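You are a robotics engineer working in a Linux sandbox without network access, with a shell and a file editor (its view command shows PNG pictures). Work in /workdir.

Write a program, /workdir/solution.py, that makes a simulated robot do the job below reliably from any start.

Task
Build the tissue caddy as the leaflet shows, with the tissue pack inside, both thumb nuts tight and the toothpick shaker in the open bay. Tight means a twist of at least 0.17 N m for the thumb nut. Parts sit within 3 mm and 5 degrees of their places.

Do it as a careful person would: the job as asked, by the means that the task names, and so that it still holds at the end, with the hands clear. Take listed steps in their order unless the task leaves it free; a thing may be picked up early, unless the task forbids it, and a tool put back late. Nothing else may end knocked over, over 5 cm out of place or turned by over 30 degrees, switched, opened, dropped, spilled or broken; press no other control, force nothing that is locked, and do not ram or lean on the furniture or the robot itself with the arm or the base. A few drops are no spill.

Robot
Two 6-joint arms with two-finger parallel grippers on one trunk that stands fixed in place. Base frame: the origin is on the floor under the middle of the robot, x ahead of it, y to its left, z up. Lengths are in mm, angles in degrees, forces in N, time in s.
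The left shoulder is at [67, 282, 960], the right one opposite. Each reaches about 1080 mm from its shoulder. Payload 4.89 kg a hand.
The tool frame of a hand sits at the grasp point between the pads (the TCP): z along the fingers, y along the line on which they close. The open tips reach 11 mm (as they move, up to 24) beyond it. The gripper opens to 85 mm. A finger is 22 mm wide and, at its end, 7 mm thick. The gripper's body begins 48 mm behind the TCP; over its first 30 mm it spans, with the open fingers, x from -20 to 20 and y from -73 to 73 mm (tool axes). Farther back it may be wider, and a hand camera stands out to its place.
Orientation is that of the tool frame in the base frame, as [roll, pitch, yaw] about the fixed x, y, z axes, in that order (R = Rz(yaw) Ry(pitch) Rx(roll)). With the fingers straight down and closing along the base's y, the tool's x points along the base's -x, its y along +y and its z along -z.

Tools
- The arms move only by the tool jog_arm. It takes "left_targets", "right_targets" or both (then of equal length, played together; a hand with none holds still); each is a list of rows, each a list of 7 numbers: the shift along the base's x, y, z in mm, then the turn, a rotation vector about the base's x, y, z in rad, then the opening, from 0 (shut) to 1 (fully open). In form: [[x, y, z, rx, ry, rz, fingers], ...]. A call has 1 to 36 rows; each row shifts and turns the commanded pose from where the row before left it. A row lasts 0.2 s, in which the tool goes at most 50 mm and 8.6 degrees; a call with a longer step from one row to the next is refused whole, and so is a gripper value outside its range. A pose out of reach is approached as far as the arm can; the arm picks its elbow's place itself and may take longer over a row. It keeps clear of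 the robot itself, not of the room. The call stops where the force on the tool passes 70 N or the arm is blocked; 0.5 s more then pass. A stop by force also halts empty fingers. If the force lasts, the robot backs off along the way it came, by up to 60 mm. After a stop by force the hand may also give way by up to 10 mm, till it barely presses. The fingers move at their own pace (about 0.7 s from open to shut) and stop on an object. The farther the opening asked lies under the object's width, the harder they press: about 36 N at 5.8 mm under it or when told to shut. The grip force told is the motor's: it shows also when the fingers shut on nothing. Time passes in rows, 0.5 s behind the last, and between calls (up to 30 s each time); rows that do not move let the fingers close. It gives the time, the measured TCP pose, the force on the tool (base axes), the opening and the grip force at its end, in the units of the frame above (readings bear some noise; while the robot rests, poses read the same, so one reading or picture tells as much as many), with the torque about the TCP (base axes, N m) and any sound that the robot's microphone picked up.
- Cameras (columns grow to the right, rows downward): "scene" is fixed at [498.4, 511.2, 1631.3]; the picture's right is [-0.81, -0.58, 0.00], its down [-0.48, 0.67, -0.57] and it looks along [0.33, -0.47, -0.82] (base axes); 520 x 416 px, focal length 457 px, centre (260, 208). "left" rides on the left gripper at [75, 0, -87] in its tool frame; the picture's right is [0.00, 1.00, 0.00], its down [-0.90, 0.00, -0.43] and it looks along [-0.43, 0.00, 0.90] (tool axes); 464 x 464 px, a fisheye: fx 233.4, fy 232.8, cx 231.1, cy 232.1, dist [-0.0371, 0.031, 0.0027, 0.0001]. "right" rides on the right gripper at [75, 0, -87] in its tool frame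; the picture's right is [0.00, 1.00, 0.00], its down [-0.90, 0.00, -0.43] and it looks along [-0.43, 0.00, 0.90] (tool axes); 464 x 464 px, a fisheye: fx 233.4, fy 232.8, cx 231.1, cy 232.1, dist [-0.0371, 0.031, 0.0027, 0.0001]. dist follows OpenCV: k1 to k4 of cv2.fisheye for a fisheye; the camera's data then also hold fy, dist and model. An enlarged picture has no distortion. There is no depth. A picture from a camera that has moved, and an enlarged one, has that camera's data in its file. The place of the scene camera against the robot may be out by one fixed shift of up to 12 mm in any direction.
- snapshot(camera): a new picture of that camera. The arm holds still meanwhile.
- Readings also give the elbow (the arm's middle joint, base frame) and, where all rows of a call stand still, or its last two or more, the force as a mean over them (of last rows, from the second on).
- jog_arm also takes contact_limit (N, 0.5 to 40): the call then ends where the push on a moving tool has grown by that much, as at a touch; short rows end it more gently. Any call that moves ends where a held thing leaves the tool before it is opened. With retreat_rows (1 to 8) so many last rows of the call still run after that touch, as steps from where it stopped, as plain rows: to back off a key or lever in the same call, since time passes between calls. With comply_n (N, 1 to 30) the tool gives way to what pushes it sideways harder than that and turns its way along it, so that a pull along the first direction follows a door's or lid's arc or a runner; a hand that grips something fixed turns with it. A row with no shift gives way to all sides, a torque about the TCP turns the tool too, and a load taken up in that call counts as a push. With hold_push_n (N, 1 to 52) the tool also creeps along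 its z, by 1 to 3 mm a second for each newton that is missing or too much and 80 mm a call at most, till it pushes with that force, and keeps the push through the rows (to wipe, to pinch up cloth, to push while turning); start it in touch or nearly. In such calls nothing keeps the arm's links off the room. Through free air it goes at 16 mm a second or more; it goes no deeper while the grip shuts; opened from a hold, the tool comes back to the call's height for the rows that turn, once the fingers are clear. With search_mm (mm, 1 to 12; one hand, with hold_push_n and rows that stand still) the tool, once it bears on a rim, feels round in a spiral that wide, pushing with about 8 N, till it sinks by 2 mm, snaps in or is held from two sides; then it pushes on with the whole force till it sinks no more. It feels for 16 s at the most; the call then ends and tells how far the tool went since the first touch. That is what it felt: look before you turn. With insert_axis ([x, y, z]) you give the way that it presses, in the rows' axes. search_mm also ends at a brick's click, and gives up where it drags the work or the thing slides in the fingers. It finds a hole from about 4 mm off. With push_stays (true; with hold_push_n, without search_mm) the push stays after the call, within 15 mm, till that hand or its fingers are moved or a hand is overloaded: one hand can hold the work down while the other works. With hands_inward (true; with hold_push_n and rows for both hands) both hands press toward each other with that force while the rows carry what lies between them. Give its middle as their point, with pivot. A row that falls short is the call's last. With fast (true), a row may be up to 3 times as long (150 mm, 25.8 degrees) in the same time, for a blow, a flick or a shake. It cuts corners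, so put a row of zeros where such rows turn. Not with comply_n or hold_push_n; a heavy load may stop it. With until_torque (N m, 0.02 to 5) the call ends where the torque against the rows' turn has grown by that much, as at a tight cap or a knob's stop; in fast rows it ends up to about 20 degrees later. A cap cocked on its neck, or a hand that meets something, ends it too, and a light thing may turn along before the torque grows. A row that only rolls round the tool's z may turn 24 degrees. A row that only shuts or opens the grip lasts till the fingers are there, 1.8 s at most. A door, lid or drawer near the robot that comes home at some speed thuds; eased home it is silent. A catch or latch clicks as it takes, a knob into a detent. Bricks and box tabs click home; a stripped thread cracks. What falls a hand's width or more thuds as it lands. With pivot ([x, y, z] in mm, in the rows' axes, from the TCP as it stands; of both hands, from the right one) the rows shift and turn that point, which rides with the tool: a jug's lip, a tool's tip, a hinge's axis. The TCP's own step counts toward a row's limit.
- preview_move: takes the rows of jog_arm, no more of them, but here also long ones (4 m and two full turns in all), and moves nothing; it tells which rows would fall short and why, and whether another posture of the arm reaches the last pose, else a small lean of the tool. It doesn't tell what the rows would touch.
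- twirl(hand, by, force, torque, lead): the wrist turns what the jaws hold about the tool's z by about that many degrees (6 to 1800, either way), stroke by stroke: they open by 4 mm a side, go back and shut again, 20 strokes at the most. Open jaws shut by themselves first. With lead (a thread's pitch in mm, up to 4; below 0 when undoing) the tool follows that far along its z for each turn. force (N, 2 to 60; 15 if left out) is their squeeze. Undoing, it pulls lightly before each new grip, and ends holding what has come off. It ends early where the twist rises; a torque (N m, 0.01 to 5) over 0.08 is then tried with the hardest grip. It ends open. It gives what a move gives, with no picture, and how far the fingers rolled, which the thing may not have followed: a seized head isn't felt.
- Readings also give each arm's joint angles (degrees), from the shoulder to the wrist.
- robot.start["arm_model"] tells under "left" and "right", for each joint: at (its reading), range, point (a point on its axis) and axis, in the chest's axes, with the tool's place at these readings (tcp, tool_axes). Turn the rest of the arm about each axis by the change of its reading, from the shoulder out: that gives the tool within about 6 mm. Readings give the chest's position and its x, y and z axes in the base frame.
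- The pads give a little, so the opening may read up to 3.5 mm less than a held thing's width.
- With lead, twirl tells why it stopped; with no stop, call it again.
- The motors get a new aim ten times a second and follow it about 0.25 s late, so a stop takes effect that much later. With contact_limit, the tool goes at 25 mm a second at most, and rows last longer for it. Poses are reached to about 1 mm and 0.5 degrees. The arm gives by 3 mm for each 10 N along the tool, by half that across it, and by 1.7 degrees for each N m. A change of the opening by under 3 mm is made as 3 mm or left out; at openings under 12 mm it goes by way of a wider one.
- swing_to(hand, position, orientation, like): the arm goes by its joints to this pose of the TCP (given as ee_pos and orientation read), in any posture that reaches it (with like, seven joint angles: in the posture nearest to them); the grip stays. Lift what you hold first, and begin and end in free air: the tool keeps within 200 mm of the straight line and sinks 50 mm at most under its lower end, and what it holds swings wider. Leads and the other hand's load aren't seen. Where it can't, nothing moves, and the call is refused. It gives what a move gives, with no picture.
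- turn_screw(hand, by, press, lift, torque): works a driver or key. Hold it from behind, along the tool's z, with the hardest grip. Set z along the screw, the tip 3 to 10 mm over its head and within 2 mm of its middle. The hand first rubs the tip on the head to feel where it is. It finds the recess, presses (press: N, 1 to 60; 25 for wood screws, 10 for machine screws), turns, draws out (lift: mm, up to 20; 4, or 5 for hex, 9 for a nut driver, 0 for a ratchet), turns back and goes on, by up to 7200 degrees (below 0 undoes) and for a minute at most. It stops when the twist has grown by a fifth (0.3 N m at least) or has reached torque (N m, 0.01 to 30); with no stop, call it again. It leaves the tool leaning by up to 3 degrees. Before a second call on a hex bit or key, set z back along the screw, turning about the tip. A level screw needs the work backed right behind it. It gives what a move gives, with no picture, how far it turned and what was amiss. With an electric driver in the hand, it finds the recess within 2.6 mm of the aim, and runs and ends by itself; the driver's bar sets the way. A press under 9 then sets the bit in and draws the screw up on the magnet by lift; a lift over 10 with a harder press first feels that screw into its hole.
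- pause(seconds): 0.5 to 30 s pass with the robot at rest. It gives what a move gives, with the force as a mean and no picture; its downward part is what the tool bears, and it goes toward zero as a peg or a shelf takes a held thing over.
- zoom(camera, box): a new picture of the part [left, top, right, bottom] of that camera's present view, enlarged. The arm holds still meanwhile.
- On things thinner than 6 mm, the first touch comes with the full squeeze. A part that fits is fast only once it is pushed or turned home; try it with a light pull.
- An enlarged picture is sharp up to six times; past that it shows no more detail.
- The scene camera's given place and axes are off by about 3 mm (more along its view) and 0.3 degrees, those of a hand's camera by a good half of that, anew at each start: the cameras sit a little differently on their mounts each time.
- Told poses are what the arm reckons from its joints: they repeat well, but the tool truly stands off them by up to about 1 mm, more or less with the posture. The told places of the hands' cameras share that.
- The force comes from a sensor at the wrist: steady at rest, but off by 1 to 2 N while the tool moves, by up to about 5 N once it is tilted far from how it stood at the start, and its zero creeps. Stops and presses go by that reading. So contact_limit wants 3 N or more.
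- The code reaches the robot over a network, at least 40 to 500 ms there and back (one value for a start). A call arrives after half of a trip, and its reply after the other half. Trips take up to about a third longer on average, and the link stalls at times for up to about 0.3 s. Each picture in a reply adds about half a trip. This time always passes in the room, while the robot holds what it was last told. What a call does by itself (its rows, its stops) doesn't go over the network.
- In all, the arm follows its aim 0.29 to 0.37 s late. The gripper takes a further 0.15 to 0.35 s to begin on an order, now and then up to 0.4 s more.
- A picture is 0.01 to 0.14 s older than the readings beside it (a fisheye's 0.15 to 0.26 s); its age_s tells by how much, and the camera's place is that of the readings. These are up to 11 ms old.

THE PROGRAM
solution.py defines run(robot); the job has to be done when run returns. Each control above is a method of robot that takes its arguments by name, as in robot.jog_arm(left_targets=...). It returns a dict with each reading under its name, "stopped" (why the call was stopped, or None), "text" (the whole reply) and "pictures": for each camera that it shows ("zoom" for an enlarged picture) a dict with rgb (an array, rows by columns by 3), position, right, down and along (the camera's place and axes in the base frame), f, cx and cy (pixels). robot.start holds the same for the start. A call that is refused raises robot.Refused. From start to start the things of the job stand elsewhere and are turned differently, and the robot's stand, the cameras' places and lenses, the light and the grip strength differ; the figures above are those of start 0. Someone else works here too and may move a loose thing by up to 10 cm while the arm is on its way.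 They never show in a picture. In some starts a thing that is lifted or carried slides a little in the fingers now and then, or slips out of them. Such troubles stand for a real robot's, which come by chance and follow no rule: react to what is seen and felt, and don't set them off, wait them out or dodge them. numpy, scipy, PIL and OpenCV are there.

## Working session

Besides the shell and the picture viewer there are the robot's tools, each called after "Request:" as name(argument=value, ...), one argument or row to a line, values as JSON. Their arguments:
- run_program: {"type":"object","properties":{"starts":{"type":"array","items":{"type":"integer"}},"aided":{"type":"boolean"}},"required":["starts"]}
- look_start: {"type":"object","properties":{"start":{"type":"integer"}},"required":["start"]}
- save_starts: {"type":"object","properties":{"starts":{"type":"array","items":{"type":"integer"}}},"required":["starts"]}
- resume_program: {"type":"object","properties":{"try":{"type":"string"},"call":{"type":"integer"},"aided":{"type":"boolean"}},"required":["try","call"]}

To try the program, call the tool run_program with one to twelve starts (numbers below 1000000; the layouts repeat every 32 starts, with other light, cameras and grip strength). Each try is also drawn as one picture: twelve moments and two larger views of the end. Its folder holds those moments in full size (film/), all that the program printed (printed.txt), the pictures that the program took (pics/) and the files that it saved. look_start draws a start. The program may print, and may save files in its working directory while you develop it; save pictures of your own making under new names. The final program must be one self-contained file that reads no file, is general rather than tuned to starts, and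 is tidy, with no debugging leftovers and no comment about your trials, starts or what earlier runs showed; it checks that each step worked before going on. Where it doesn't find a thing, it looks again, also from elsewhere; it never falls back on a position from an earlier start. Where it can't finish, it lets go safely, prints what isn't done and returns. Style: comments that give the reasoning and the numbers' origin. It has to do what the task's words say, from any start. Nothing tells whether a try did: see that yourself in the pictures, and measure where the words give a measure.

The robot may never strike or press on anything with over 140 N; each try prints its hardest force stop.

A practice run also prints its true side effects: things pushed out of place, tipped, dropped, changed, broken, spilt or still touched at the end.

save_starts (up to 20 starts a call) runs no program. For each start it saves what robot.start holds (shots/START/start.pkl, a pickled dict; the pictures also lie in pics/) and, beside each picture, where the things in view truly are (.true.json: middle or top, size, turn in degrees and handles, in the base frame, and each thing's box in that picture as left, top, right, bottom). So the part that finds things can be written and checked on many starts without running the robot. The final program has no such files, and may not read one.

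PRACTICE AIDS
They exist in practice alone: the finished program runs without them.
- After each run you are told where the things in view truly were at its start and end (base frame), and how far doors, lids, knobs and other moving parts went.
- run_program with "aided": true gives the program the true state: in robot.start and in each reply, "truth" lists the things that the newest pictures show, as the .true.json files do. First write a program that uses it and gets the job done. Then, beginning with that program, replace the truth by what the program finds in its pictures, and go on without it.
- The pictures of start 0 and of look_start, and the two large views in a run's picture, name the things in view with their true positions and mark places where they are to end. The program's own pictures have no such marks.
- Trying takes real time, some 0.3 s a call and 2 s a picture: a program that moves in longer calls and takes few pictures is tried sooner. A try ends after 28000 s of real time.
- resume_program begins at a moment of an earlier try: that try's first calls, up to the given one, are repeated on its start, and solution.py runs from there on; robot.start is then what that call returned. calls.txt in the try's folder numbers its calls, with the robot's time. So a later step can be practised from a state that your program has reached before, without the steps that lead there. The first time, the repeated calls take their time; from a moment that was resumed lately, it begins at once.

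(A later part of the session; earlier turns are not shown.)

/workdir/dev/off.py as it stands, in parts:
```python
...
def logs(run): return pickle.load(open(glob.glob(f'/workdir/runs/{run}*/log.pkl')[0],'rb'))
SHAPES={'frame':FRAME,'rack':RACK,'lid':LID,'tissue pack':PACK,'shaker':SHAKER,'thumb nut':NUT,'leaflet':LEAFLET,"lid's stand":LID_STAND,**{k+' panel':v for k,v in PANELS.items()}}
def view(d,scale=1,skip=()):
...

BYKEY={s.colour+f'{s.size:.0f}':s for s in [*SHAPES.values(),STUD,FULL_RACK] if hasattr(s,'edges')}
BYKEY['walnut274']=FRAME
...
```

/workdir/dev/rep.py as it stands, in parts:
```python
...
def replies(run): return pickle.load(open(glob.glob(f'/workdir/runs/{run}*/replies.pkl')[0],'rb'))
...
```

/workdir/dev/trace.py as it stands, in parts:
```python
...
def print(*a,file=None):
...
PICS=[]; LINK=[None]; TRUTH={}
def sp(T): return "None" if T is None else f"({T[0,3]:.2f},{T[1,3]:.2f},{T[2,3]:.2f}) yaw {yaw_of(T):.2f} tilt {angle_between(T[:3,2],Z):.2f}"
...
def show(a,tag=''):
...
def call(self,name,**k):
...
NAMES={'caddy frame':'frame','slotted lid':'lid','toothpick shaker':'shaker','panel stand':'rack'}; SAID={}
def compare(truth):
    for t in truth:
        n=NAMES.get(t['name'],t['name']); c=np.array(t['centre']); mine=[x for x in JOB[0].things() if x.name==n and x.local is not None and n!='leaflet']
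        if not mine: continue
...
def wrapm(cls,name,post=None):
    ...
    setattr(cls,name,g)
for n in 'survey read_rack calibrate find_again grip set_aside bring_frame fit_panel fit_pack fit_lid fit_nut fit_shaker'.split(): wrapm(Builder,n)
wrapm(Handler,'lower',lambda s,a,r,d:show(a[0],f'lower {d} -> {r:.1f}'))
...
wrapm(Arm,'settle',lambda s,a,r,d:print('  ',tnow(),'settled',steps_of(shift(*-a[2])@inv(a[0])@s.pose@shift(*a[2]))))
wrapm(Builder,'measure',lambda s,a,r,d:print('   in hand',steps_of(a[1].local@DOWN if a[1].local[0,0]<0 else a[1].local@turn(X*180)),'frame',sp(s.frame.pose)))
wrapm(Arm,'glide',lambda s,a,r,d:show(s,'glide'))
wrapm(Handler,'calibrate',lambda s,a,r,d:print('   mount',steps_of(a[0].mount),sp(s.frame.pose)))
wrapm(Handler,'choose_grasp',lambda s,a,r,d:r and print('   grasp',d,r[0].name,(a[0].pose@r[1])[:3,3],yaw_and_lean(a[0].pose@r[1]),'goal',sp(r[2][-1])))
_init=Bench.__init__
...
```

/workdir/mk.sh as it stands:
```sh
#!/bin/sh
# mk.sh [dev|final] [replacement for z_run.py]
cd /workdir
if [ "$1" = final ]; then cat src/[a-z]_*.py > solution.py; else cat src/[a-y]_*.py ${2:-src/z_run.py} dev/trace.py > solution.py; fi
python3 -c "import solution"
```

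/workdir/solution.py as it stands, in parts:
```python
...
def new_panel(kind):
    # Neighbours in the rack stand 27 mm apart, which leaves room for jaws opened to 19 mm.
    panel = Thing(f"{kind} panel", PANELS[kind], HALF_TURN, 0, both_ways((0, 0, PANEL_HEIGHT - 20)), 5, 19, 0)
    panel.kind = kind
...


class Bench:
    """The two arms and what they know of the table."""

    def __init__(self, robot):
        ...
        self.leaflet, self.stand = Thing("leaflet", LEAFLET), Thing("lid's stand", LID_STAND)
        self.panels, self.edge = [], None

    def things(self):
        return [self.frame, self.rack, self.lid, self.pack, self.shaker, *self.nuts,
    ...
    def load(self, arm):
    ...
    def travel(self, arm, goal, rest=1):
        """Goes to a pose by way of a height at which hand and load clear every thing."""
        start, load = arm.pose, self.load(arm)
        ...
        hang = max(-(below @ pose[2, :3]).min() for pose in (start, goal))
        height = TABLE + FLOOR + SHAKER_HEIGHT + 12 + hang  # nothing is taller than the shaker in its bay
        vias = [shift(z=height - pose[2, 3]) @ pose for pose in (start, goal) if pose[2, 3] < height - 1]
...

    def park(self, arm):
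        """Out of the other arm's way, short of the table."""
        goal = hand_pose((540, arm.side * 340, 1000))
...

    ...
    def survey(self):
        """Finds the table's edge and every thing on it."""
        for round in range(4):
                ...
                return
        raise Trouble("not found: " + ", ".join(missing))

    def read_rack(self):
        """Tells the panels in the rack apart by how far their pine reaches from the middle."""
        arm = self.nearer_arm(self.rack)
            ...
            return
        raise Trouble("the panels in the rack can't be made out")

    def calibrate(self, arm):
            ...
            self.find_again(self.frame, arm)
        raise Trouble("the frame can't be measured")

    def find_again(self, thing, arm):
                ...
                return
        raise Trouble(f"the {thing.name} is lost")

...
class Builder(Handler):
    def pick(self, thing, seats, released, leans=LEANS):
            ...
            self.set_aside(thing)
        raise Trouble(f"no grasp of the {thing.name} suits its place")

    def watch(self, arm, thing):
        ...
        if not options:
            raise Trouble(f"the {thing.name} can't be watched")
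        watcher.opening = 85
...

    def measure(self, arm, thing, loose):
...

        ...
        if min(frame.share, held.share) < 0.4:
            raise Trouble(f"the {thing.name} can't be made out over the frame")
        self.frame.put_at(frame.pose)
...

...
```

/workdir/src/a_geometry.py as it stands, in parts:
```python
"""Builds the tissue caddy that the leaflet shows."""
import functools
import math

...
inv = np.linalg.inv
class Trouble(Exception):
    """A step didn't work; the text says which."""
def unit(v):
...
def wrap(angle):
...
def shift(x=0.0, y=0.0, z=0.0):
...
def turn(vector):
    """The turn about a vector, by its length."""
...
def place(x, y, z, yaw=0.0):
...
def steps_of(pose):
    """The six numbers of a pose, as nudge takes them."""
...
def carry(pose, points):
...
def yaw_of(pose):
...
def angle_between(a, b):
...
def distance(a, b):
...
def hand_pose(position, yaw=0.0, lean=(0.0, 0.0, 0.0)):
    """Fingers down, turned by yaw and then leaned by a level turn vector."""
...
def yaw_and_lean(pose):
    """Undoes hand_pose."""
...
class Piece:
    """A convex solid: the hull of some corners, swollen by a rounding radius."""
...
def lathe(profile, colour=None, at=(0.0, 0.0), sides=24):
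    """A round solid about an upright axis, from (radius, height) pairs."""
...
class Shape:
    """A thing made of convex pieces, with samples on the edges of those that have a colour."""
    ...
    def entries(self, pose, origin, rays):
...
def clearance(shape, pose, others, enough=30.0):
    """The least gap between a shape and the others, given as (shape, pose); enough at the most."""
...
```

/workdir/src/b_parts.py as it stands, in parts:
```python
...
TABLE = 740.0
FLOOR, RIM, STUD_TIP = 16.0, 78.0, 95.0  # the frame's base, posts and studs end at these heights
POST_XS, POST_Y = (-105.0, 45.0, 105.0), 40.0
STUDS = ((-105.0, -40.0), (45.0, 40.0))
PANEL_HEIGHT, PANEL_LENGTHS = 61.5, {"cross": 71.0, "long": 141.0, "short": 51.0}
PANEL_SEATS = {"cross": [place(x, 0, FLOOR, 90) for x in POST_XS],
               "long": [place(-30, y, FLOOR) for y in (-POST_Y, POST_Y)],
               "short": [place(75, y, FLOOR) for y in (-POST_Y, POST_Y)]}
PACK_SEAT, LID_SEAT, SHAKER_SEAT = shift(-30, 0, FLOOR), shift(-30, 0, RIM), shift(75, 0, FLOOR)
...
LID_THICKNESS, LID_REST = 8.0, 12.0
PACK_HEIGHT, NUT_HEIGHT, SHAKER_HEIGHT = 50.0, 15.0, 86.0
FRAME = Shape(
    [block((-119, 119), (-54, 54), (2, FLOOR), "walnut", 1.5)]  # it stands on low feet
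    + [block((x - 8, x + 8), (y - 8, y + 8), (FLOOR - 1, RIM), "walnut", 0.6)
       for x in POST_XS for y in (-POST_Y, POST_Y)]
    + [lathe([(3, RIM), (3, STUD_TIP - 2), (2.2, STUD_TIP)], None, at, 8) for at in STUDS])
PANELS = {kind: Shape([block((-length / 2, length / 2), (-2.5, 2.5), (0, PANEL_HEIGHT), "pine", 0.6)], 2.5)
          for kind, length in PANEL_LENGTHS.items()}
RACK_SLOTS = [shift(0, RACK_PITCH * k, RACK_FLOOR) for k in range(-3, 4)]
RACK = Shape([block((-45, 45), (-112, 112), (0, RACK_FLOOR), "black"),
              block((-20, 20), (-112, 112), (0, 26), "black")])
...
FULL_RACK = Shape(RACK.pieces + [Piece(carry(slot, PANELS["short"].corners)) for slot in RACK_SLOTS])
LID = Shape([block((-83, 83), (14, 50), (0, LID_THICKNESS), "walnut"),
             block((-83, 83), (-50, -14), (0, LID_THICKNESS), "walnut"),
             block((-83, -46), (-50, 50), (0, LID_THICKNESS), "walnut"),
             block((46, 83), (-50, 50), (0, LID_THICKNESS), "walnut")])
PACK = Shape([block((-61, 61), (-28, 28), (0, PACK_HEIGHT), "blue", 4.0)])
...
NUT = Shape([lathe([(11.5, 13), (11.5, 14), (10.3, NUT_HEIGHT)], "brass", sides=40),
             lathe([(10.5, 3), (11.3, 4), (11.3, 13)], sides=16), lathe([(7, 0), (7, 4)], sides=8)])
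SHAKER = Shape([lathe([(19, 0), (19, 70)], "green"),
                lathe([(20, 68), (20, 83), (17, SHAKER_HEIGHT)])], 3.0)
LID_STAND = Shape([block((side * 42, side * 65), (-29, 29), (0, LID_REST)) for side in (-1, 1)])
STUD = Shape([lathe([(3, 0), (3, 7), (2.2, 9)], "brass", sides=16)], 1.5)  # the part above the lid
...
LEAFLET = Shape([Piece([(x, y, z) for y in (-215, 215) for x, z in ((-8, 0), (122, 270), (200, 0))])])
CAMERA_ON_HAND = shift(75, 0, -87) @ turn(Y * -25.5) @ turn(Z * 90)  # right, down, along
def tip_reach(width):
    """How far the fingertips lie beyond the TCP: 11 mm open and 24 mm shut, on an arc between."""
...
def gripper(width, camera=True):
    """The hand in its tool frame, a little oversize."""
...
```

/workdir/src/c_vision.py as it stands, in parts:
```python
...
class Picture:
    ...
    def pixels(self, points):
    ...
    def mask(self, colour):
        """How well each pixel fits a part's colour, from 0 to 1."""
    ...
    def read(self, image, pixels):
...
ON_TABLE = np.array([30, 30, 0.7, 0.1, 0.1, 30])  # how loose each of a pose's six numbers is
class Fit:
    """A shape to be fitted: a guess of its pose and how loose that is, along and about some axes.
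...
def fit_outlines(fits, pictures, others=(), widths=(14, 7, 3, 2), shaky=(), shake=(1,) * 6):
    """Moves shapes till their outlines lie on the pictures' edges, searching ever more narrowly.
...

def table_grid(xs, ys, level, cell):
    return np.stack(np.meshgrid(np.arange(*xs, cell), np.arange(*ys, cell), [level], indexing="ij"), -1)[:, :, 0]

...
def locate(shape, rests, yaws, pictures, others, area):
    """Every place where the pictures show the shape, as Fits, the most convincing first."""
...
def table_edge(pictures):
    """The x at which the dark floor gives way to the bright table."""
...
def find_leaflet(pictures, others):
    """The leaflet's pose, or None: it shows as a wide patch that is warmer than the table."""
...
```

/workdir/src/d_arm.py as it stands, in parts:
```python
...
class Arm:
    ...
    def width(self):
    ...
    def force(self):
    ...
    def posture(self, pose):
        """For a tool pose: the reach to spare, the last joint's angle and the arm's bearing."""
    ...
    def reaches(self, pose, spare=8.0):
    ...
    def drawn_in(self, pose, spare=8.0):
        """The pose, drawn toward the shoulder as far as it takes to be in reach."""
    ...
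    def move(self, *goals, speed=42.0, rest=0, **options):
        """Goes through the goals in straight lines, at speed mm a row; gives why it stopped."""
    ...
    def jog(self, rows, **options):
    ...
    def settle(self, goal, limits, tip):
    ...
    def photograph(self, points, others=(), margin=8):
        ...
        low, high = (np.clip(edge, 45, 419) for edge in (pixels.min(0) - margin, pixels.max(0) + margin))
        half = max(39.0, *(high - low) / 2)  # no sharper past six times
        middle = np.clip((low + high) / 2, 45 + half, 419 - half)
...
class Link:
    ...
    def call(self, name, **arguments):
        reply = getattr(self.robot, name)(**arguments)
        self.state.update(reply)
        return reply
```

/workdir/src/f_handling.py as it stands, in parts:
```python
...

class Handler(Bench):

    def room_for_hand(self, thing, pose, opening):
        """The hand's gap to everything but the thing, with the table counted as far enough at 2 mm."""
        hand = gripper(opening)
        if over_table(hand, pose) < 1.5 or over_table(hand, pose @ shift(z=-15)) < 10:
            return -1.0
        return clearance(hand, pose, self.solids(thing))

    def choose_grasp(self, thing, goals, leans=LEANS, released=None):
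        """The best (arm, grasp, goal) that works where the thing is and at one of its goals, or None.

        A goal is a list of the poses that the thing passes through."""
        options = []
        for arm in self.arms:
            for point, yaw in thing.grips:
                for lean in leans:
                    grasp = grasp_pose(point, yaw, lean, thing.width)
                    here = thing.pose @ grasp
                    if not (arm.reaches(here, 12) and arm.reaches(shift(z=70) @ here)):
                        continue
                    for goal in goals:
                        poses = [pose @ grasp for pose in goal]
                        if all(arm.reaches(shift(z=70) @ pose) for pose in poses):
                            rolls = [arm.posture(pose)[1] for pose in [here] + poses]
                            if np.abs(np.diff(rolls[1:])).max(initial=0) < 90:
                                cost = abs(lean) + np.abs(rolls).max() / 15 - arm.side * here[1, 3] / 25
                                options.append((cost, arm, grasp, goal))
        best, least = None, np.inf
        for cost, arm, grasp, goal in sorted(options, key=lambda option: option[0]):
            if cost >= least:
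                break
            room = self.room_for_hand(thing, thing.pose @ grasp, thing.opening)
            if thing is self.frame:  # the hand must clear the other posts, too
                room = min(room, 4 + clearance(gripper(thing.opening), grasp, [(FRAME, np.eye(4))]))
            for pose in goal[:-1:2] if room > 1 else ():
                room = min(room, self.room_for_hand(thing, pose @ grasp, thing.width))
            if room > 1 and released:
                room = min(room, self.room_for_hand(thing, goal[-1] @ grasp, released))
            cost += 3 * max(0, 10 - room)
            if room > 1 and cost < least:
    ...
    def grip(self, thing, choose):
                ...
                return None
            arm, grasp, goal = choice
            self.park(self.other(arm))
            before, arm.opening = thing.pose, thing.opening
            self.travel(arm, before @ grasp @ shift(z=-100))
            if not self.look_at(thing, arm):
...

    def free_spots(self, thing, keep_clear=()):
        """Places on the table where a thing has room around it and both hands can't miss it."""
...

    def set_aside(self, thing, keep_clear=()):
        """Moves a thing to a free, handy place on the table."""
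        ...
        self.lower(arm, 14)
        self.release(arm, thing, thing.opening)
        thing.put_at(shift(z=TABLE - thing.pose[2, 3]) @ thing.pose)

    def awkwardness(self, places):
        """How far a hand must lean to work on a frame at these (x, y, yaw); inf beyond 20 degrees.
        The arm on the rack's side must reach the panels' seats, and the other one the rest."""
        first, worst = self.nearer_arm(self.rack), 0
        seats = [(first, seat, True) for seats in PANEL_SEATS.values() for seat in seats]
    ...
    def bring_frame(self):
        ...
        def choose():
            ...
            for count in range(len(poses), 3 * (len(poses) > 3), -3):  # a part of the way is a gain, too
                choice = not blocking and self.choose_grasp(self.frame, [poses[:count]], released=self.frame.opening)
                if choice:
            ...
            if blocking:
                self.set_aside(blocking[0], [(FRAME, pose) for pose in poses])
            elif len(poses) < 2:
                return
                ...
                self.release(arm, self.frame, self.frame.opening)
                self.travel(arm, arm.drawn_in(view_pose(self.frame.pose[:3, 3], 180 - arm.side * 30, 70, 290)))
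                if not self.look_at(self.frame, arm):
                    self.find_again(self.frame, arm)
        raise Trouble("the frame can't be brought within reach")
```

View /workdir/tmp/a.png

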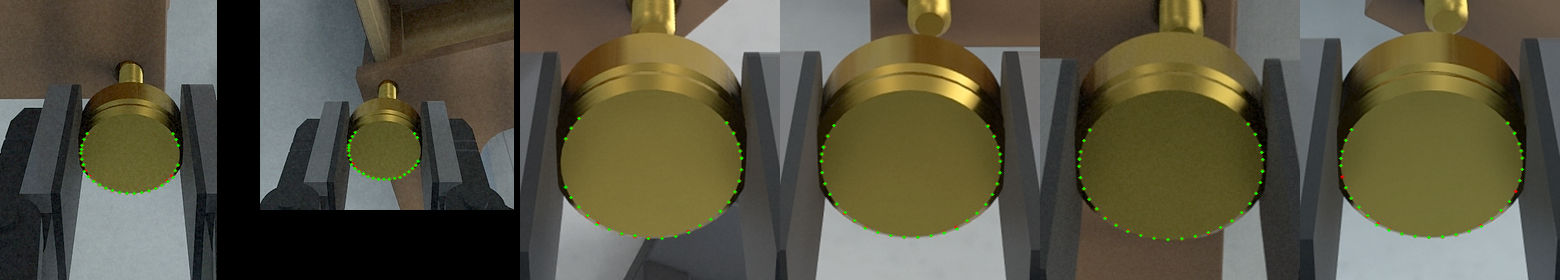

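```bash
cd /workdir && cp -r src tmp/src_v1 && python3 - <<'EOF'
def sub(p,a,b):
    s=open(p).read(); assert a in s,(p,a); open(p,'w').write(s.replace(a,b))
sub('src/a_geometry.py','import functools\n','import dataclasses\nimport functools\n')
sub('src/b_parts.py','SHAKER = Shape(','''# Between the pads the top's chamfer mirrors them, and the flat face is all that shows.
NUT_FACE = Shape([lathe([(10.3, 14.5), (10.3, NUT_HEIGHT)], "brass", sides=40), lathe([(9, 3), (9, 14)], sides=12)])
SHAKER = Shape(''')
sub('src/c_vision.py','def table_grid(','''def best_fit(shape, guesses, loose, pictures, others, widths, axes=None):
    """Fits a shape from each of several guesses, and gives the fit that explains the most edges."""
    fits = [Fit(shape, guess, loose, axes) for guess in guesses]
    for fit in fits:
        fit_outlines([fit], pictures, others, widths)
    return max(fits, key=lambda fit: fit.count * fit.share)


def table_grid(''')
sub('src/d_arm.py','''        half = max(39.0, *(high - low) / 2)  # no sharper past six times''','''        half = max(55.0, *(high - low) / 2)  # finer pixels would only show the shapes' own errors''')
sub('src/d_arm.py','''        reply = getattr(self.robot, name)(**arguments)
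''','''        try:
            reply = getattr(self.robot, name)(**arguments)
        except self.robot.Refused as refusal:
            raise Trouble(f"{name} was refused: {refusal}") from refusal
''')
EOF
cat > src/e_bench.py <<'EOF'
# --------------------------------------------------------------------------------------------
# The things on the table, and keeping track of them
# --------------------------------------------------------------------------------------------

HALF_TURN, FULL_TURN = range(0, 180, 6), range(0, 360, 6)
ANY_WAY = np.array([30, 30, 10, 15, 15, 30])  # how loose the pose of a thing is that has fallen


@dataclasses.dataclass(eq=False)
class Thing:
    """A thing, how it is handled, and where it is: free, or on a carrier (a hand or a thing)."""

    name: str
    shape: Shape
    yaws: range = range(1)  # the turns that a search tries; just one for a round thing
    rest: float = 0.0  # how high its underside rests over the table
    grips: list = ()  # where the fingertips may end, each with the hand's yaw
    width: float = 0.0  # between the pads
    opening: float = 0.0  # of the jaws that come for it
    squeeze: float = 0.0  # the opening asked for to hold it
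    release: float = 0.0  # the opening that lets it go in the caddy, where room is short
    play: tuple = (10, 1, 10, 2, 10, 2)  # in the pads it can slide and swing, but only in their plane
    limits: tuple = (1, 1, 2, 1, 1, 1)  # how exactly it is lined up: a third of its clearance or so
    short_of: float = 0.0  # how far above its seat it is let go
    carrier: object = None
    local: np.ndarray = None  # its pose on the carrier; None till it is found
    origin: np.ndarray = None  # where it was last picked up
    seat: np.ndarray = None  # where on the frame it is bound for

    @property
    def pose(self):
        return self.local if self.carrier is None else self.carrier.pose @ self.local

    @property
    def middle(self):
        return carry(self.pose, self.shape.middle)

    def points(self):
        return carry(self.pose, self.shape.corners)

    def put_at(self, pose, carrier=None):
        self.carrier, self.local = carrier, pose if carrier is None else inv(carrier.pose) @ pose

    def seen_at(self, pose):
        """Takes over a fitted pose, less the small errors in height and tilt of a thing at rest."""
        level = TABLE + self.rest
        if self.carrier is None and abs(pose[2, 3] - level) < 4 and angle_between(pose[:3, 2], Z) < 2:
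            pose = place(*pose[:2, 3], level, yaw_of(pose))
        self.put_at(pose, self.carrier)


def both_ways(point):
    """A grip with the camera on either side."""
    return [(point, 0), (point, 180)]


def all_ways(height):
    return [((0, 0, height), yaw) for yaw in range(0, 360, 15)]


def new_panel(kind):
    # Neighbours in the rack stand 27 mm apart, which leaves room for jaws opened to 19 mm. Beside
    # the pack there is no room for a finger, so a long panel slides the last 10 mm alone. The
    # grooves leave 0.7 mm across and 1.3 mm along.
    depth, short_of = (20, 10) if kind == "long" else (25, 0)
    yaw_limit = min(0.28, math.degrees(0.36 / PANEL_LENGTHS[kind]))
    return Thing(f"{kind} panel", PANELS[kind], HALF_TURN, 0, both_ways((0, 0, PANEL_HEIGHT - depth)), 5, 19, 0, 14,
                 (10, 1, 10, 0.3, 10, 0.15), (0.45, 0.18, 1, 0.22, 0.3, yaw_limit), short_of)


class Bench:
    """The two arms and what they know of the table."""

    def __init__(self, robot):
        self.link = Link(robot)
        self.arms = [Arm(self.link, "left"), Arm(self.link, "right")]
        posts = [((x, y, RIM - 26), yaw) for x in POST_XS for y in (-POST_Y, POST_Y) for yaw in range(0, 360, 90)]
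        self.frame = Thing("frame", FRAME, FULL_TURN, 0, posts, 16, 36, 0)
        self.rack = Thing("rack", FULL_RACK, range(-90, 90, 6))
        # The lid is wider than the jaws open: one finger goes into its slot.
        strips = both_ways((0, 32, -8)) + both_ways((0, -32, -8))
        self.lid = Thing("lid", LID, HALF_TURN, LID_REST, strips, 36, 52, 0, 46,
                         (10, 1, 4, 3, 6, 0.5), (0.4, 0.4, 1, 0.4, 0.4, 0.25))
        self.pack = Thing("tissue pack", PACK, HALF_TURN, 0, both_ways((0, 0, 22)), 56, 74, 50, 66)
        self.shaker = Thing("shaker", SHAKER, grips=all_ways(56) + all_ways(70), width=40, opening=56,
                            squeeze=34, release=47, limits=(0.5, 0.5, 1, 0.4, 0.4, 5))
        self.nuts = [Thing("thumb nut", NUT, grips=all_ways(3), width=23, opening=38, release=33,
                           limits=(0.3, 0.3, 1, 0.4, 0.4, 5)) for _ in STUDS]
        self.leaflet, self.stand = Thing("leaflet", LEAFLET), Thing("lid's stand", LID_STAND)
        self.panels, self.edge = [], None

    def things(self):
        return [self.frame, self.rack, self.lid, self.pack, self.shaker, *self.nuts,
                *self.panels, self.leaflet, self.stand]

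    def solids(self, *skipped):
        return [(thing.shape, thing.pose) for thing in self.things()
                if thing.local is not None and thing not in skipped]

    def carried(self, carrier):
        return [thing for thing in self.things() if thing.carrier is carrier]

    def other(self, arm):
        return self.arms[arm is self.arms[0]]

    def nearer_arm(self, point):
        return max(self.arms, key=lambda arm: arm.side * point[1])

    def viewer(self, point):
        """The empty hand that is best placed to look at a point, with the other out of its way."""
        arm = self.nearer_arm(point)
        arm = self.other(arm) if self.carried(arm) else arm
        self.park(self.other(arm))
        return arm

    def photograph(self, arm, points, margin=8):
        return arm.photograph(points, [self.other(arm).solid()], margin)

    def travel(self, arm, goal, rest=1):
        """Goes to a pose by way of a height at which hand and load clear every thing."""
        start, loads = arm.pose, self.carried(arm)
        below = np.concatenate([gripper(arm.width).corners] + [
            carry(shift(z=15) @ load.local, load.shape.corners) for load in loads])  # it may slide that far
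        hang = max(-(below @ pose[2, :3]).min() for pose in (start, goal))
        height = TABLE + FLOOR + SHAKER_HEIGHT + 12 + hang  # nothing is taller than the shaker in its bay
        vias = [shift(z=height - pose[2, 3]) @ pose for pose in (start, goal) if pose[2, 3] < height - 1]
        arm.expect(arm.move(*vias, goal, rest=rest))

    def park(self, arm):
        """Out of the other arm's way, short of the table."""
        goal = hand_pose((540, arm.side * 340, 1000))
        if distance(arm.pose, goal) > 5:
            self.travel(arm, goal, rest=0)

    def view(self, arm, pose, points):
        """A picture of some points from an empty hand, taken as near to a pose as it gets."""
        if arm.pose[2, 3] > TABLE + 170:  # lower down, opening fingers could touch something
            arm.opening = 85
        self.travel(arm, arm.drawn_in(pose), rest=2)
        return self.photograph(arm, points)

    def overview(self, round):
        """A picture of each half of the table; later rounds look from other places."""
        x, y, lean = ((755, 210, 7), (690, 110, 18), (800, 330, 5), (800, 110, 0))[round % 4]
        return [self.view(self.viewer((x, side * y)), hand_pose((x, side * y, 1110), 0, -Y * lean),
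                          [(i, side * j, TABLE) for i in (570, 1060) for j in (-90, 510)]) for side in (1, -1)]

    def look_around(self, point, reach):
        """Pictures from two sides of all that lies within some reach of a point on the table."""
        arm, point = self.viewer(point), np.r_[point[:2], TABLE + 30]
        corners = [point + (i, j, 0) for i in (-reach, reach) for j in (-reach, reach)]
        bearing = arm.posture(hand_pose(point))[2]
        return [self.view(arm, view_pose(point, bearing + 180 + side, 62, 200 + reach / 2), corners)
                for side in (-55, 55)]

    def search(self, thing, pictures):
        """Looks for a thing that rests on the table, away from where the others are known to be."""
        contents = self.carried(thing)
        others = self.solids(thing, self.stand, *contents)
        shape = Shape(thing.shape.pieces + [
            Piece(carry(part.local, piece.corners), "walnut" if part is self.lid else None)
            for part in contents for piece in part.shape.pieces]) if contents else thing.shape
        area = ((self.edge + 4, 1120), (-570, 570))
        for fit in locate(shape, [shift(z=TABLE + thing.rest)], thing.yaws, pictures, others, area):
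            if clearance(thing.shape, fit.pose, others) > -6:
                thing.carrier = None
                thing.seen_at(fit.pose)
                return True
        return False

    def survey(self):
        """Finds the table's edge and every thing on it."""
        for round in range(4):
            pictures = self.overview(round)
            self.edge = self.edge or table_edge(pictures)
            for thing in (self.frame, self.lid, self.rack, self.leaflet, self.pack, self.shaker, *self.nuts):
                if thing is self.leaflet:  # its drawings of the small parts must not be taken for them
                    thing.put_at(find_leaflet(pictures, self.solids(thing)))
                elif thing.local is None:
                    self.search(thing, pictures)
            if self.lid.local is not None:
                self.stand.put_at(self.lid.pose @ shift(z=-LID_REST))
            missing = [thing.name for thing in self.things() if thing.local is None and thing is not self.leaflet]
            if not missing:
                return
        raise Trouble("not found: " + ", ".join(missing))

    def read_rack(self):
        """Tells the panels in the rack apart by how far their pine reaches from the middle."""
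        arm = self.viewer(self.rack.middle)
        azimuth = 180 + (yaw_of(self.rack.pose) + 90) % 180 - 90
        pictures = [self.view(arm, view_pose(carry(self.rack.pose, (0, y, 40)), azimuth, 72, 270),
                              carry(self.rack.pose, FULL_RACK.corners * [1.7, 1, 1])) for y in (-55, 55)]
        fit = best_fit(FULL_RACK, [self.rack.pose], ON_TABLE, pictures, (), (14, 7, 3, 2))
        if fit.share < 0.35:
            raise Trouble("the panels in the rack can't be made out")
        self.rack.seen_at(fit.pose)

        def pine(slot, xs):  # pine in every view of a point means that a panel fills it
            points = carry(fit.pose @ slot, [(s * x, 0, z) for s in (-1, 1) for x in xs for z in (35, 45, 55)])
            return np.mean(np.min([p.read(p.mask("pine"), p.pixels(points)) for p in pictures], axis=0))

        # The kit has two long, three cross and two short panels.
        slots = sorted(RACK_SLOTS, key=lambda slot: pine(slot, (45, 55, 65)))
        slots = sorted(slots[:5], key=lambda slot: pine(slot, (29, 31, 33))) + slots[5:]
        self.panels = [new_panel(kind) for kind in ["short"] * 2 + ["cross"] * 3 + ["long"] * 2]
        for panel, slot in zip(self.panels, slots):
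            panel.put_at(self.rack.pose @ slot, self.rack)
        self.rack.shape = RACK

    def calibrate(self, arm):
        """Finds the camera's true seat on the hand from four views of the frame."""
        self.park(self.other(arm))
        middle = carry(self.frame.pose, (0, 0, 30))
        bearing = arm.posture(hand_pose(middle))[2]
        pictures = [self.view(arm, view_pose(middle, bearing + 180 + side, 70, span), self.frame.points())
                    for side, span in ((-90, 210), (0, 210), (0, 380), (90, 210))]
        fit = Fit(FRAME, self.frame.pose, (30, 30, 0.3, 0.1, 0.1, 30))
        # The told seat is out by about 2 mm and 0.2 degrees.
        mount = fit_outlines([fit], pictures, self.solids(self.frame), shaky=pictures, shake=(2, 2, 3, 0.2, 0.2, 0.2))
        if fit.share < 0.7:
            raise Trouble("the frame can't be measured")
        arm.mount = arm.mount @ mount
        self.frame.seen_at(fit.pose)

    def look_at(self, thing, arm, shape=None, loose=ON_TABLE):
        """Fits a resting thing to one close picture; gives False if it isn't where it was."""
        picture = self.photograph(arm, thing.points(), margin=14)
        fit = best_fit(shape or thing.shape, [thing.pose], loose, [picture], self.solids(thing), (24, 12, 5, 2))
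        if fit.share < 0.45 or fit.count < 10:
            return False
        if len(thing.yaws) == 1:  # a round thing has no turn of its own
            fit.pose[:3, :3] = thing.pose[:3, :3]
        thing.seen_at(fit.pose)
        return True

    def recognise(self, thing, pictures):
        """Tries where a thing was last, where it was taken from and where it was bound for."""
        guesses = [thing.pose, thing.origin, None if thing.seat is None else self.frame.pose @ thing.seat]
        fit = best_fit(thing.shape, [guess for guess in guesses if guess is not None],
                       ON_TABLE if thing in (self.frame, self.rack) else ANY_WAY,
                       pictures, self.solids(thing), (14, 7, 3, 2))
        if fit.share < 0.55 or fit.count < 20:
            return False
        if not thing.carrier or distance(fit.pose, thing.pose) > 8:
            thing.carrier = None
        thing.seen_at(fit.pose)
        return True

    def find_again(self, thing):
        """Looks for a thing that may have been moved or have fallen: nearby, then everywhere."""
        pictures = self.look_around(thing.middle, 110 + thing.shape.size / 2)
        if self.recognise(thing, pictures) or self.search(thing, pictures):
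            return
        for round in range(4):
            if self.search(thing, self.overview(round)):
                return
        raise Trouble(f"the {thing.name} is lost")


EOF
python3 - <<'EOF'
p='/workdir/src/f_handling.py'; s=open(p).read()
a=s.index('class Handler(Bench):'); b=s.index('    def free_spots(')
s=s[:a]+'''class Handler(Bench):

    def room_for_hand(self, pose, opening, *skipped):
        """The hand's gap to the things; below 0 also where it comes within 1.5 mm of the table."""
        hand = gripper(opening)
        if over_table(hand, pose) < 1.5 or over_table(hand, pose @ shift(z=-15)) < 10:
            return -1.0
        return clearance(hand, pose, self.solids(*skipped))

    def choose_grasp(self, thing, goals, release, leans=LEANS, ignored=None):
        """The best (arm, grasp, goal) that works where the thing is and at one of its goals, or None.

        A goal is a list of the poses that the thing passes through."""
        options = []
        for arm in self.arms:
            for point, yaw in thing.grips:
                for lean in leans:
                    grasp = grasp_pose(point, yaw, lean, thing.width)
                    here = thing.pose @ grasp
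                    if not (arm.reaches(here, 12) and arm.reaches(shift(z=70) @ here)):
                        continue
                    for goal in goals:
                        poses = [pose @ grasp for pose in goal]
                        if all(arm.reaches(shift(z=70) @ pose) for pose in poses):
                            rolls = [arm.posture(pose)[1] for pose in [here] + poses]
                            if np.abs(np.diff(rolls[1:])).max(initial=0) < 90:
                                # Best is an upright hand, a deep grip, an easy wrist and the nearer arm.
                                cost = abs(lean) + point[2] / 2 + np.abs(rolls).max() / 15 - arm.side * here[1, 3] / 25
                                options.append((cost, arm, grasp, goal))
        best, least = None, np.inf
        for cost, arm, grasp, goal in sorted(options, key=lambda option: option[0]):
            if cost >= least:
                break
            stages = [(thing.pose, thing.opening), (goal[-1], release)] + [(pose, thing.width) for pose in goal[:-1:2]]
            room = 4 + clearance(gripper(thing.opening), grasp, [(FRAME, np.eye(4))]) if thing is self.frame else 30
            for pose, opening in stages:
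                if room > 1:
                    room = min(room, self.room_for_hand(pose @ grasp, opening, thing, ignored))
            cost += 3 * max(0, 10 - room)
            if room > 1 and cost < least:
                best, least = (arm, grasp, goal), cost
        return best

    def holds(self, arm, thing):
        # The pads give, so the opening may read up to 3.5 mm under the thing's width.
        return max(thing.width - 4.5, thing.squeeze + 0.5, 1.5) < arm.width < thing.width + 2.5

    def grip(self, thing, choose):
        """Closes a hand on a thing where choose() says; gives (arm, goal), or None without a grasp."""
        for attempt in range(4):
            choice = choose()
            if not choice:
                return None
            arm, grasp, goal = choice
            self.park(self.other(arm))
            before, arm.opening = thing.pose, thing.opening
            self.travel(arm, before @ grasp @ shift(z=-100))
            if not self.look_at(thing, arm):
                raise Trouble(f"the {thing.name} isn't where it was")
            if distance(before, thing.pose) > 10 or angle_between(before[:3, 0], thing.pose[:3, 0]) > 6:
                continue
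            pose = thing.pose @ grasp
            arm.expect(arm.move(pose @ shift(z=-45), rest=1))
            if not arm.move(pose, speed=5, contact_limit=5):
                arm.set_opening(thing.squeeze)
                # The jaws have centred it, and somebody may have moved it as they came.
                face, loose = NUT_FACE if thing in self.nuts else None, (10, 10, 0.1, 0.1, 0.1, 5)
                if self.holds(arm, thing) and (self.look_at(thing, arm, face, loose) or attempt > 1):
                    if distance(thing.pose @ grasp, arm.pose) < 6:
                        thing.origin = thing.pose
                        thing.put_at(thing.pose, arm)
                        return arm, goal
            arm.set_opening(thing.opening)
            arm.move(arm.pose @ shift(z=-100))
        raise Trouble(f"the {thing.name} can't be gripped")

    def lift(self, arm):
        """Slowly and straight up, so that the thing takes nothing along."""
        arm.expect(arm.move(shift(z=24) @ arm.pose, speed=8))

    def release(self, arm, thing, opening, carrier=None):
        thing.put_at(thing.pose, carrier)
        arm.set_opening(opening)
        arm.expect(arm.move(shift(z=30) @ arm.pose, speed=15))

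    def lower(self, arm, depth, limit=4, pace=4):
        """Goes straight down till something is touched; gives how far the tool went."""
        height, count = arm.pose[2, 3], math.ceil(depth / pace)
        arm.jog([np.r_[0, 0, -depth / count, 0, 0, 0]] * count, contact_limit=limit)
        if not all(self.holds(arm, thing) for thing in self.carried(arm)):
            raise Trouble(f"the {arm.name} hand lost what it held")
        return height - arm.pose[2, 3]

'''+s[b:]
a=s.index('    def set_aside('); b=s.index('    def awkwardness(')
s=s[:a]+'''    def upright_at(self, thing, spot):
        """Poses for a thing that stands on a spot, turned much as it is now."""
        return [place(*spot, yaw_of(thing.pose) + yaw) for yaw in (0, -30, 30)]

    def set_down(self, arm, thing, goal):
        self.travel(arm, shift(z=26) @ goal @ inv(thing.local))  # it may have slid by 15 mm
        self.lower(arm, 29)
        self.release(arm, thing, thing.opening)
        thing.put_at(goal)

    def put_away(self, arm, thing):
        """Frees a hand: what it holds goes to the nearest free place that it can get to."""
        for spot in self.free_spots(thing):
            for goal in self.upright_at(thing, spot):
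                pose = goal @ inv(thing.local)
                if arm.reaches(shift(z=70) @ pose) and self.room_for_hand(shift(z=3) @ pose, thing.opening, thing) > 5:
                    self.park(self.other(arm))
                    return self.set_down(arm, thing, goal)
        raise Trouble(f"there is no place to put the {thing.name} down")

    def set_aside(self, thing, keep_clear=()):
        """Moves a thing to a free, handy place on the table."""
        def choose():
            choices = (self.choose_grasp(thing, [[goal] for goal in self.upright_at(thing, spot)], thing.opening)
                       for spot in self.free_spots(thing, keep_clear)[:60:3])
            return next(filter(None, choices), None)

        held = self.grip(thing, choose)
        if not held:
            raise Trouble(f"there is no way to move the {thing.name}")
        arm, (goal,) = held
        self.lift(arm)
        self.set_down(arm, thing, goal)

'''+s[b:]
s=s.replace('first, worst = self.nearer_arm(self.rack), 0','first, worst = self.nearer_arm(self.rack.middle), 0')
s=s.replace('self.choose_grasp(self.frame, [poses[:count]], released=self.frame.opening)','self.choose_grasp(self.frame, [poses[:count]], self.frame.opening)')
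s=s.replace('''                self.travel(arm, arm.drawn_in(view_pose(self.frame.pose[:3, 3], 180 - arm.side * 30, 70, 290)))
                if not self.look_at(self.frame, arm):
                    self.find_again(self.frame, arm)
''','''                self.find_again(self.frame)
''')
s=s.replace('''                self.set_aside(blocking[0], [(FRAME, pose) for pose in poses])
''','''                self.at_work = blocking[0]
                self.set_aside(blocking[0], [(FRAME, pose) for pose in poses])
''').replace("                self.at_work = blocking[0]\n","")
s=s.replace('''            arm, grasp, goal = choice
            self.park(self.other(arm))
''','''            arm, grasp, goal = choice
            self.doubted.add(thing)
            self.park(self.other(arm))
''')
s=s.replace('''        self.release(arm, thing, thing.opening)
        thing.put_at(goal)
''','''        self.release(arm, thing, thing.opening)
        thing.put_at(goal)
        self.find_again(thing)
''')
open(p,'w').write(s)
p='/workdir/src/e_bench.py'; s=open(p).read()
s=s.replace("        self.panels, self.edge = [], None\n","        self.panels, self.edge = [], None\n        self.doubted = set()  # the things to look for after a mishap\n")
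open(p,'w').write(s)
EOF
cat > src/g_build.py <<'EOF'
# --------------------------------------------------------------------------------------------
# The leaflet's steps
# --------------------------------------------------------------------------------------------

def either_way(seat):
    return [seat, seat @ turn(Z * 180)]


def any_way(seat):
    return [seat @ turn(Z * yaw) for yaw in range(0, 360, 30)]


class Builder(Handler):

    def pick(self, thing, seats, leans=LEANS):
        """Lifts a thing in a grasp that suits one of the seats, unless a hand holds it already."""
        def choose(ignored=None):
            goals = [[self.frame.pose @ shift(z=thing.short_of) @ seat] for seat in seats]
            return self.choose_grasp(thing, goals, thing.release, leans, ignored)

        for _ in range(4):
            if thing.carrier in self.arms:
                return thing.carrier
            if held := self.grip(thing, choose):
                arm, (goal,) = held
                thing.seat = min(seats, key=lambda seat: np.abs(self.frame.pose @ seat - goal)[:3, :3].sum())
                self.lift(arm)
                continue
            # Either something stands in the hand's way, or the thing needs a handier place.
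            for other in (*self.nuts, self.shaker, self.pack):
                if other is not thing and other.carrier is None and (choice := choose(other)):
                    _, grasp, (goal,) = choice
                    self.set_aside(other, [(gripper(thing.opening), pose @ grasp) for pose in (thing.pose, goal)])
                    break
            else:
                self.set_aside(thing)
        raise Trouble(f"no grasp of the {thing.name} suits its place")

    def watch(self, arm, thing):
        """Brings the other hand's camera to where it sees a thing and the frame from the side."""
        watcher, target, options = self.other(arm), thing.pose[:3, 3], []
        points = carry(thing.pose, thing.shape.skin)
        for azimuth in watcher.side * np.arange(47.5, 174, 12.5):  # on its own side, away from the other arm
            for elevation in (32, 45):
                pose = view_pose(target + Z * (20 if thing.carrier is self.frame else -15), azimuth, elevation, 320)
                if watcher.reaches(pose) and clearance(gripper(85), pose, [arm.solid()] + self.solids(), 50) > 40:
                    eye = carry(pose, CAMERA_ON_HAND[:3, 3])
                    hidden = np.any([shape.entries(at, eye, points - eye).min(0) < 1
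                                     for shape, at in [arm.solid()] + self.solids(thing)], axis=0).mean()
                    # The holder's camera looks along the thing, so this one should look across.
                    askew = abs(abs(wrap(2 * (azimuth - yaw_and_lean(arm.pose)[0]))) / 2 - 70)
                    options.append((100 * hidden + askew + elevation / 3 + distance(watcher.pose, pose) / 30, pose))
        if not options:
            raise Trouble(f"the {thing.name} can't be watched")
        return min(options, key=lambda option: option[0])[1]

    def measure(self, arm, thing):
        """Fits a thing, held or let go, and the frame under it to a picture from each hand.

        Seen together in one picture, their relative pose is free of the arms' own errors."""
        near = carry(self.frame.pose, FRAME.skin)
        near = np.r_[thing.points(), near[np.linalg.norm(near[:, :2] - thing.middle[:2], axis=1) < 125]]
        side = self.view(self.other(arm), self.watch(arm, thing), near)
        pictures, others = [self.photograph(arm, near), side], self.solids(thing, self.frame)
        if thing.carrier is arm:  # it may have slid down
            loose, axes, slides = thing.play, arm.pose @ shift(z=14), (0, 6, 12)
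        else:
            loose, axes, slides = (2, 2, 5, 2, 2, 2), shift(*thing.middle), (0, -6)
        first = best_fit(thing.shape, [shift(z=-slide) @ thing.pose for slide in slides], loose,
                         pictures, self.solids(thing), (14, 6, 3), axes)
        frame, part = Fit(FRAME, self.frame.pose, (10, 10, 0.7, 0.1, 0.1, 5)), Fit(thing.shape, first.pose, loose, axes)
        fit_outlines([frame, part], pictures, others, (16, 8, 4, 2), shaky=[side], shake=(1.5, 1.5, 1.5, 0.1, 0.1, 0.1))
        if frame.share < 0.5 or part.share < 0.4:
            raise Trouble(f"the {thing.name} can't be made out over the frame")
        self.frame.seen_at(frame.pose)
        thing.put_at(self.frame.pose @ inv(frame.pose) @ part.pose, thing.carrier)

    def over_seat(self, thing, height):
        """The hand's pose that holds a thing so high over its seat."""
        return self.frame.pose @ shift(z=height) @ thing.seat @ inv(thing.local)

    def put_in(self, arm, thing):
        """Lines a thing up over its seat, lowers it and lets go once it is down."""
        height = STUD_TIP + 8 - thing.seat[2, 3]
        hover = self.over_seat(thing, height + 14)  # it may have slid by that much
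        if thing is self.lid:  # right over the frame, it would hide the frame from the camera
            hover = arm.drawn_in(shift(*(70 * unit((thing.middle - arm.pose[:3, 3]) @ arm.pose[:3, 1] * hover[:3, 1]))) @ hover)
        self.park_unless_watching(arm)
        self.travel(arm, hover, rest=2)
        self.measure(arm, thing)
        if not arm.reaches(self.over_seat(thing, height), 1):
            raise Trouble(f"the seat of the {thing.name} is out of reach")
        arm.expect(arm.move(self.over_seat(thing, height), rest=2))
        arm.settle(self.over_seat(thing, height), thing.limits, thing.local[:3, 3])
        way = height - thing.short_of
        if self.lower(arm, way + (0 if thing.short_of else 2)) < way - (5 if thing in self.panels else 3.5):
            raise Trouble(f"the {thing.name} doesn't go home")
        # Had somebody moved the frame meanwhile, the thing would now stand beside its seat.
        before = self.frame.pose
        if thing in self.panels and not (self.look_at(self.frame, arm) and distance(before, self.frame.pose) < 4):
            raise Trouble("the frame has moved")
        self.release(arm, thing, thing.release, self.frame)
        thing.put_at(self.frame.pose @ thing.seat, self.frame)
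        self.inspect(arm, thing)

    def park_unless_watching(self, arm):
        other = self.other(arm)
        if other.pose[2, 3] < TABLE + 170 or np.linalg.norm(other.pose[:2, 3] - self.frame.pose[:2, 3]) < 250:
            self.park(other)

    def inspect(self, arm, thing):
        arm.expect(arm.move(arm.drawn_in(shift(z=70) @ arm.pose), rest=2))
        self.measure(arm, thing)

    def sits(self, thing, seats):
        """Whether a thing was last seen in one of its seats, within the task's 3 mm and 5 degrees."""
        if thing.carrier in self.arms:
            return False
        for seat in seats:
            error = inv(self.frame.pose @ seat) @ thing.pose
            off = carry(error, thing.shape.middle) - thing.shape.middle
            turned = angle_between(error[:3, 2], Z) if len(thing.yaws) == 1 else np.linalg.norm(steps_of(error)[3:])
            if np.linalg.norm(off[:2]) < 3 and abs(off[2]) < 2.5 and turned < 4:
                thing.put_at(self.frame.pose @ seat, self.frame)
                return True
        return False

    def fit(self, thing, seats):
        if not self.sits(thing, seats):
            self.put_in(self.pick(thing, seats), thing)
        if not self.sits(thing, seats):
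            raise Trouble(f"the {thing.name} doesn't sit in its place")

    def start_nut(self, arm, nut):
        """Sets a nut on its stud and turns it till the thread has taken it."""
        # A right-hand thread wants a clockwise turn, so the wrist begins near its other end.
        hover = self.over_seat(nut, 28)
        yaw = yaw_and_lean(hover)[0] + arm.posture(hover)[1] + 140
        self.travel(arm, hand_pose(hover[:3, 3], yaw), rest=2)
        seat = self.frame.pose @ nut.seat
        picture = self.photograph(arm, carry(seat, STUD.corners), 20)
        guesses = [shift(i, j) @ seat for i in (-4, 0, 4) for j in (-4, 0, 4)]
        stud = best_fit(STUD, guesses, (5, 5, 0.1, 0.01, 0.01, 0.01), [picture], [(NUT, nut.pose)], (14, 6, 2))
        if stud.share < 0.5 or stud.count < 12:
            raise Trouble("the stud can't be made out")
        self.frame.put_at(shift(*(stud.pose - seat)[:2, 3]) @ self.frame.pose)
        goal = hand_pose((stud.pose + arm.pose - nut.pose)[:3, 3] + Z * 18, yaw)
        arm.expect(arm.move(goal, rest=2))
        arm.settle(goal, nut.limits, nut.local[:3, 3])
        self.lower(arm, 14, limit=3, pace=2)
        show(arm, 'touch')
        arm.expect(arm.jog([np.radians([0, 0, 0, 0, 0, -8])] * 34, hold_push_n=3))
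        show(arm, 'turned')
        # On the thread, a light pull meets the caddy's weight; a loose nut weighs 0.4 N.
        pulls = []
        for step in (0, 1.2, 1.2, 1.2):
            arm.expect(arm.jog([np.r_[0, 0, step, 0, 0, 0]] + [np.zeros(6)] * 3))
            show(arm, 'pull')
            pulls.append(-arm.force[2])
        arm.expect(arm.jog([np.r_[0, 0, -2.4, 0, 0, 0]] + [np.zeros(6)] * 3))
        nut.put_at(self.frame.pose @ shift(z=5) @ nut.seat, self.frame)

    def tighten(self, arm, nut):
        """Runs a nut down its thread, 1 mm a turn, and twists it well past the task's 0.17 N m."""
        seat = self.frame.pose @ nut.seat
        for _ in range(7):
            arm.set_opening(nut.release)
            # The pads cover the nut's whole rim, and stay 3 mm clear of the lid as it comes down.
            height = max(nut.pose[2, 3] + 2.5, seat[2, 3] + 3.5) + tip_reach(nut.width)
            self.travel_short(arm, hand_pose((*seat[:2, 3], height), yaw_and_lean(arm.pose)[0]))
            reply = self.link.call("twirl", hand=arm.name, by=1500, lead=1.0, torque=0.25)
            show(arm, 'twirl')
            arm.opening, why = arm.width, reply["stopped"] or ""
            nut.put_at(shift(z=max(0, nut.pose[2, 3] - seat[2, 3] - reply["fingers rolled"] / 360)) @ seat, self.frame)
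            slipped_at = re.search(r"about ([\d.]+) N m", why)
            if "torque asked for" in why or slipped_at and float(slipped_at[1]) >= 0.19:
                nut.put_at(seat, self.frame)
                self.release(arm, nut, nut.release, self.frame)
                return
            if "nothing" in why:
                nut.put_at(nut.pose)
                raise Trouble("the thumb nut came off its stud")
        raise Trouble("the thumb nut doesn't get tight")

    def travel_short(self, arm, goal):
        if distance(arm.pose, goal) > 10:
            self.park(self.other(arm))
            self.travel(arm, goal)
        else:
            arm.expect(arm.move(goal, rest=1))

    def fit_nut(self, nut, stud):
        seats = any_way(shift(*stud, RIM + LID_THICKNESS))
        if nut.carrier is not self.frame:
            self.screwer = self.pick(nut, seats, leans=(0,))
            self.start_nut(self.screwer, nut)
        self.tighten(self.screwer, nut)
        self.inspect(self.screwer, nut)
        if not self.sits(nut, seats):
            raise Trouble("the thumb nut isn't down on the lid")

    def recover(self, start_afresh):
        """After a mishap: gets the hands clear, and looks for whatever may be out of place."""
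        for arm in self.arms:
            for thing in self.carried(arm):
                if thing is self.frame or not self.holds(arm, thing):
                    thing.put_at(thing.pose)
                    arm.set_opening(thing.release or thing.opening)
            if arm.pose[2, 3] < TABLE + 190:
                arm.expect(arm.move(arm.drawn_in(shift(z=TABLE + 190 - arm.pose[2, 3]) @ arm.pose), speed=12))
        for thing in self.things():
            if thing.carrier in self.arms:
                if start_afresh:
                    self.put_away(thing.carrier, thing)
            elif thing.local is not None and (thing is self.frame or thing in self.doubted):
                self.find_again(thing)

    def persist(self, step, *arguments):
        """Does a step, and tries again after any mishap."""
        self.doubted.clear()
        for attempt in range(7):
            try:
                if attempt:
                    self.recover(start_afresh=attempt % 3 == 0)
                return step(*arguments)
            except Trouble as trouble:
                reason = trouble
                print("trying again:", reason)
        raise reason

    def steps(self):
        """The job as (what it gets done, function, arguments), in the leaflet's order."""
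        yield "finding the parts", self.survey
        yield "finding the panels", self.read_rack
        yield "bringing the frame within reach", self.bring_frame
        for arm in self.arms[::-1]:
            yield "measuring the frame", self.calibrate, arm
        for kind in ("cross", "pack", "long", "short"):
            if kind == "pack":
                yield "the tissue pack", self.fit, self.pack, either_way(PACK_SEAT)
            for panel, seat in zip([p for p in self.panels if p.name.startswith(kind)], PANEL_SEATS.get(kind, ())):
                yield f"the {kind} panels", self.fit, panel, either_way(seat)
        yield "the lid", self.fit, self.lid, either_way(LID_SEAT)
        for nut, stud in zip(self.nuts, STUDS):
            yield "the thumb nuts", self.fit_nut, nut, stud
        yield "the shaker", self.fit, self.shaker, any_way(SHAKER_SEAT)

    def finish(self):
        """Leaves the hands empty and clear."""
        for arm in self.arms:
            for thing in self.carried(arm):
                if self.holds(arm, thing) and thing is not self.frame:
                    self.put_away(arm, thing)
            self.park(arm)


EOF
cat > src/z_run.py <<'EOF'
def run(robot):
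    builder = Builder(robot)
    for name, step, *arguments in builder.steps():
        try:
            builder.persist(step, *arguments)
        except Trouble as trouble:
            print(f"Not done: {name} and all that follows it in the leaflet, because {trouble}.")
            break
    builder.finish()
EOF
sed -i 's/^import math$/import math\nimport re/' src/a_geometry.py
python3 - <<'EOF'
p='/workdir/dev/trace.py'; s=open(p).read()
s=s.replace("""for n in 'survey read_rack calibrate find_again grip set_aside bring_frame fit_panel fit_pack fit_lid fit_nut fit_shaker'.split(): wrapm(Builder,n)""","""_best=best_fit
def best_fit(shape,guesses,loose,pictures,*a,**k):
    q=QUIET[0]; QUIET[0]=1; f=_best(shape,guesses,loose,pictures,*a,**k); QUIET[0]=q
    if not q:
        print(f"      best {shape.colour}{shape.size:.0f} p{[p.id for p in pictures]} {f.share:.2f} n{f.count} d",steps_of(inv(f.axes)@f.pose@inv(guesses[len(guesses)//2 if len(guesses)>5 else 0])@f.axes))
        for p in pictures: PICS[p.id]['fits']=[(shape.colour+f'{shape.size:.0f}',f.pose)]
    return f
wrapm(Builder,'calibrate',lambda s,a,r,d:print('   mount',steps_of(a[0].mount),sp(s.frame.pose)))
wrapm(Builder,'inspect',lambda s,a,r,d:print('   MISFIT',a[1].name,steps_of(shift(*-a[1].shape.middle)@inv(s.frame.pose@a[1].seat)@a[1].pose@shift(*a[1].shape.middle))))
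wrapm(Builder,'find_again',lambda s,a,r,d:print('   found',sp(a[0].pose)))
for n in 'survey read_rack calibrate find_again set_aside put_away bring_frame fit fit_nut recover'.split(): wrapm(Builder,n)""")
s=s.replace("""wrapm(Handler,'calibrate',lambda s,a,r,d:print('   mount',steps_of(a[0].mount),sp(s.frame.pose)))\n""","")
s=s.replace("""wrapm(Builder,'measure',lambda s,a,r,d:print(""","""wrapm(Builder,'measure',lambda s,a,r,d:a[1].carrier is a[0] and print(""")
s=s.replace("""def compare(truth):
    for t in truth:""","""def compare(truth):
    for t in truth:
        TRUTH[t['name'],tuple(t['centre'])]=t""")
open(p,'w').write(s)
EOF
sed -i 's/Shape for\b//' dev/off.py; sed -i 's/\[\*SHAPES.values(),STUD,FULL_RACK\]/[*SHAPES.values(),STUD,FULL_RACK,NUT_FACE]/' dev/off.py; ./mk.sh; python3 -m pyflakes solution.py 2>&1 | head; grep -n "fingers rolled" -r runs/020_start38/trace.txt | head -1; python3 -c "
import pickle;R=pickle.load(open('runs/020_start38/replies.pkl','rb'));print([ (r['fingers rolled'],r['stopped']) for n,r in R if n=='twirl'][:3])"
```

```text
python3.13: No module named pyflakes
176:    [265 612s] twirl >> fingers rolled: 1050.0 | strokes: 7
[(1050.0, None), (900.0, None), (387.0, 'the twist at the wrist rose to the torque asked for')]
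```

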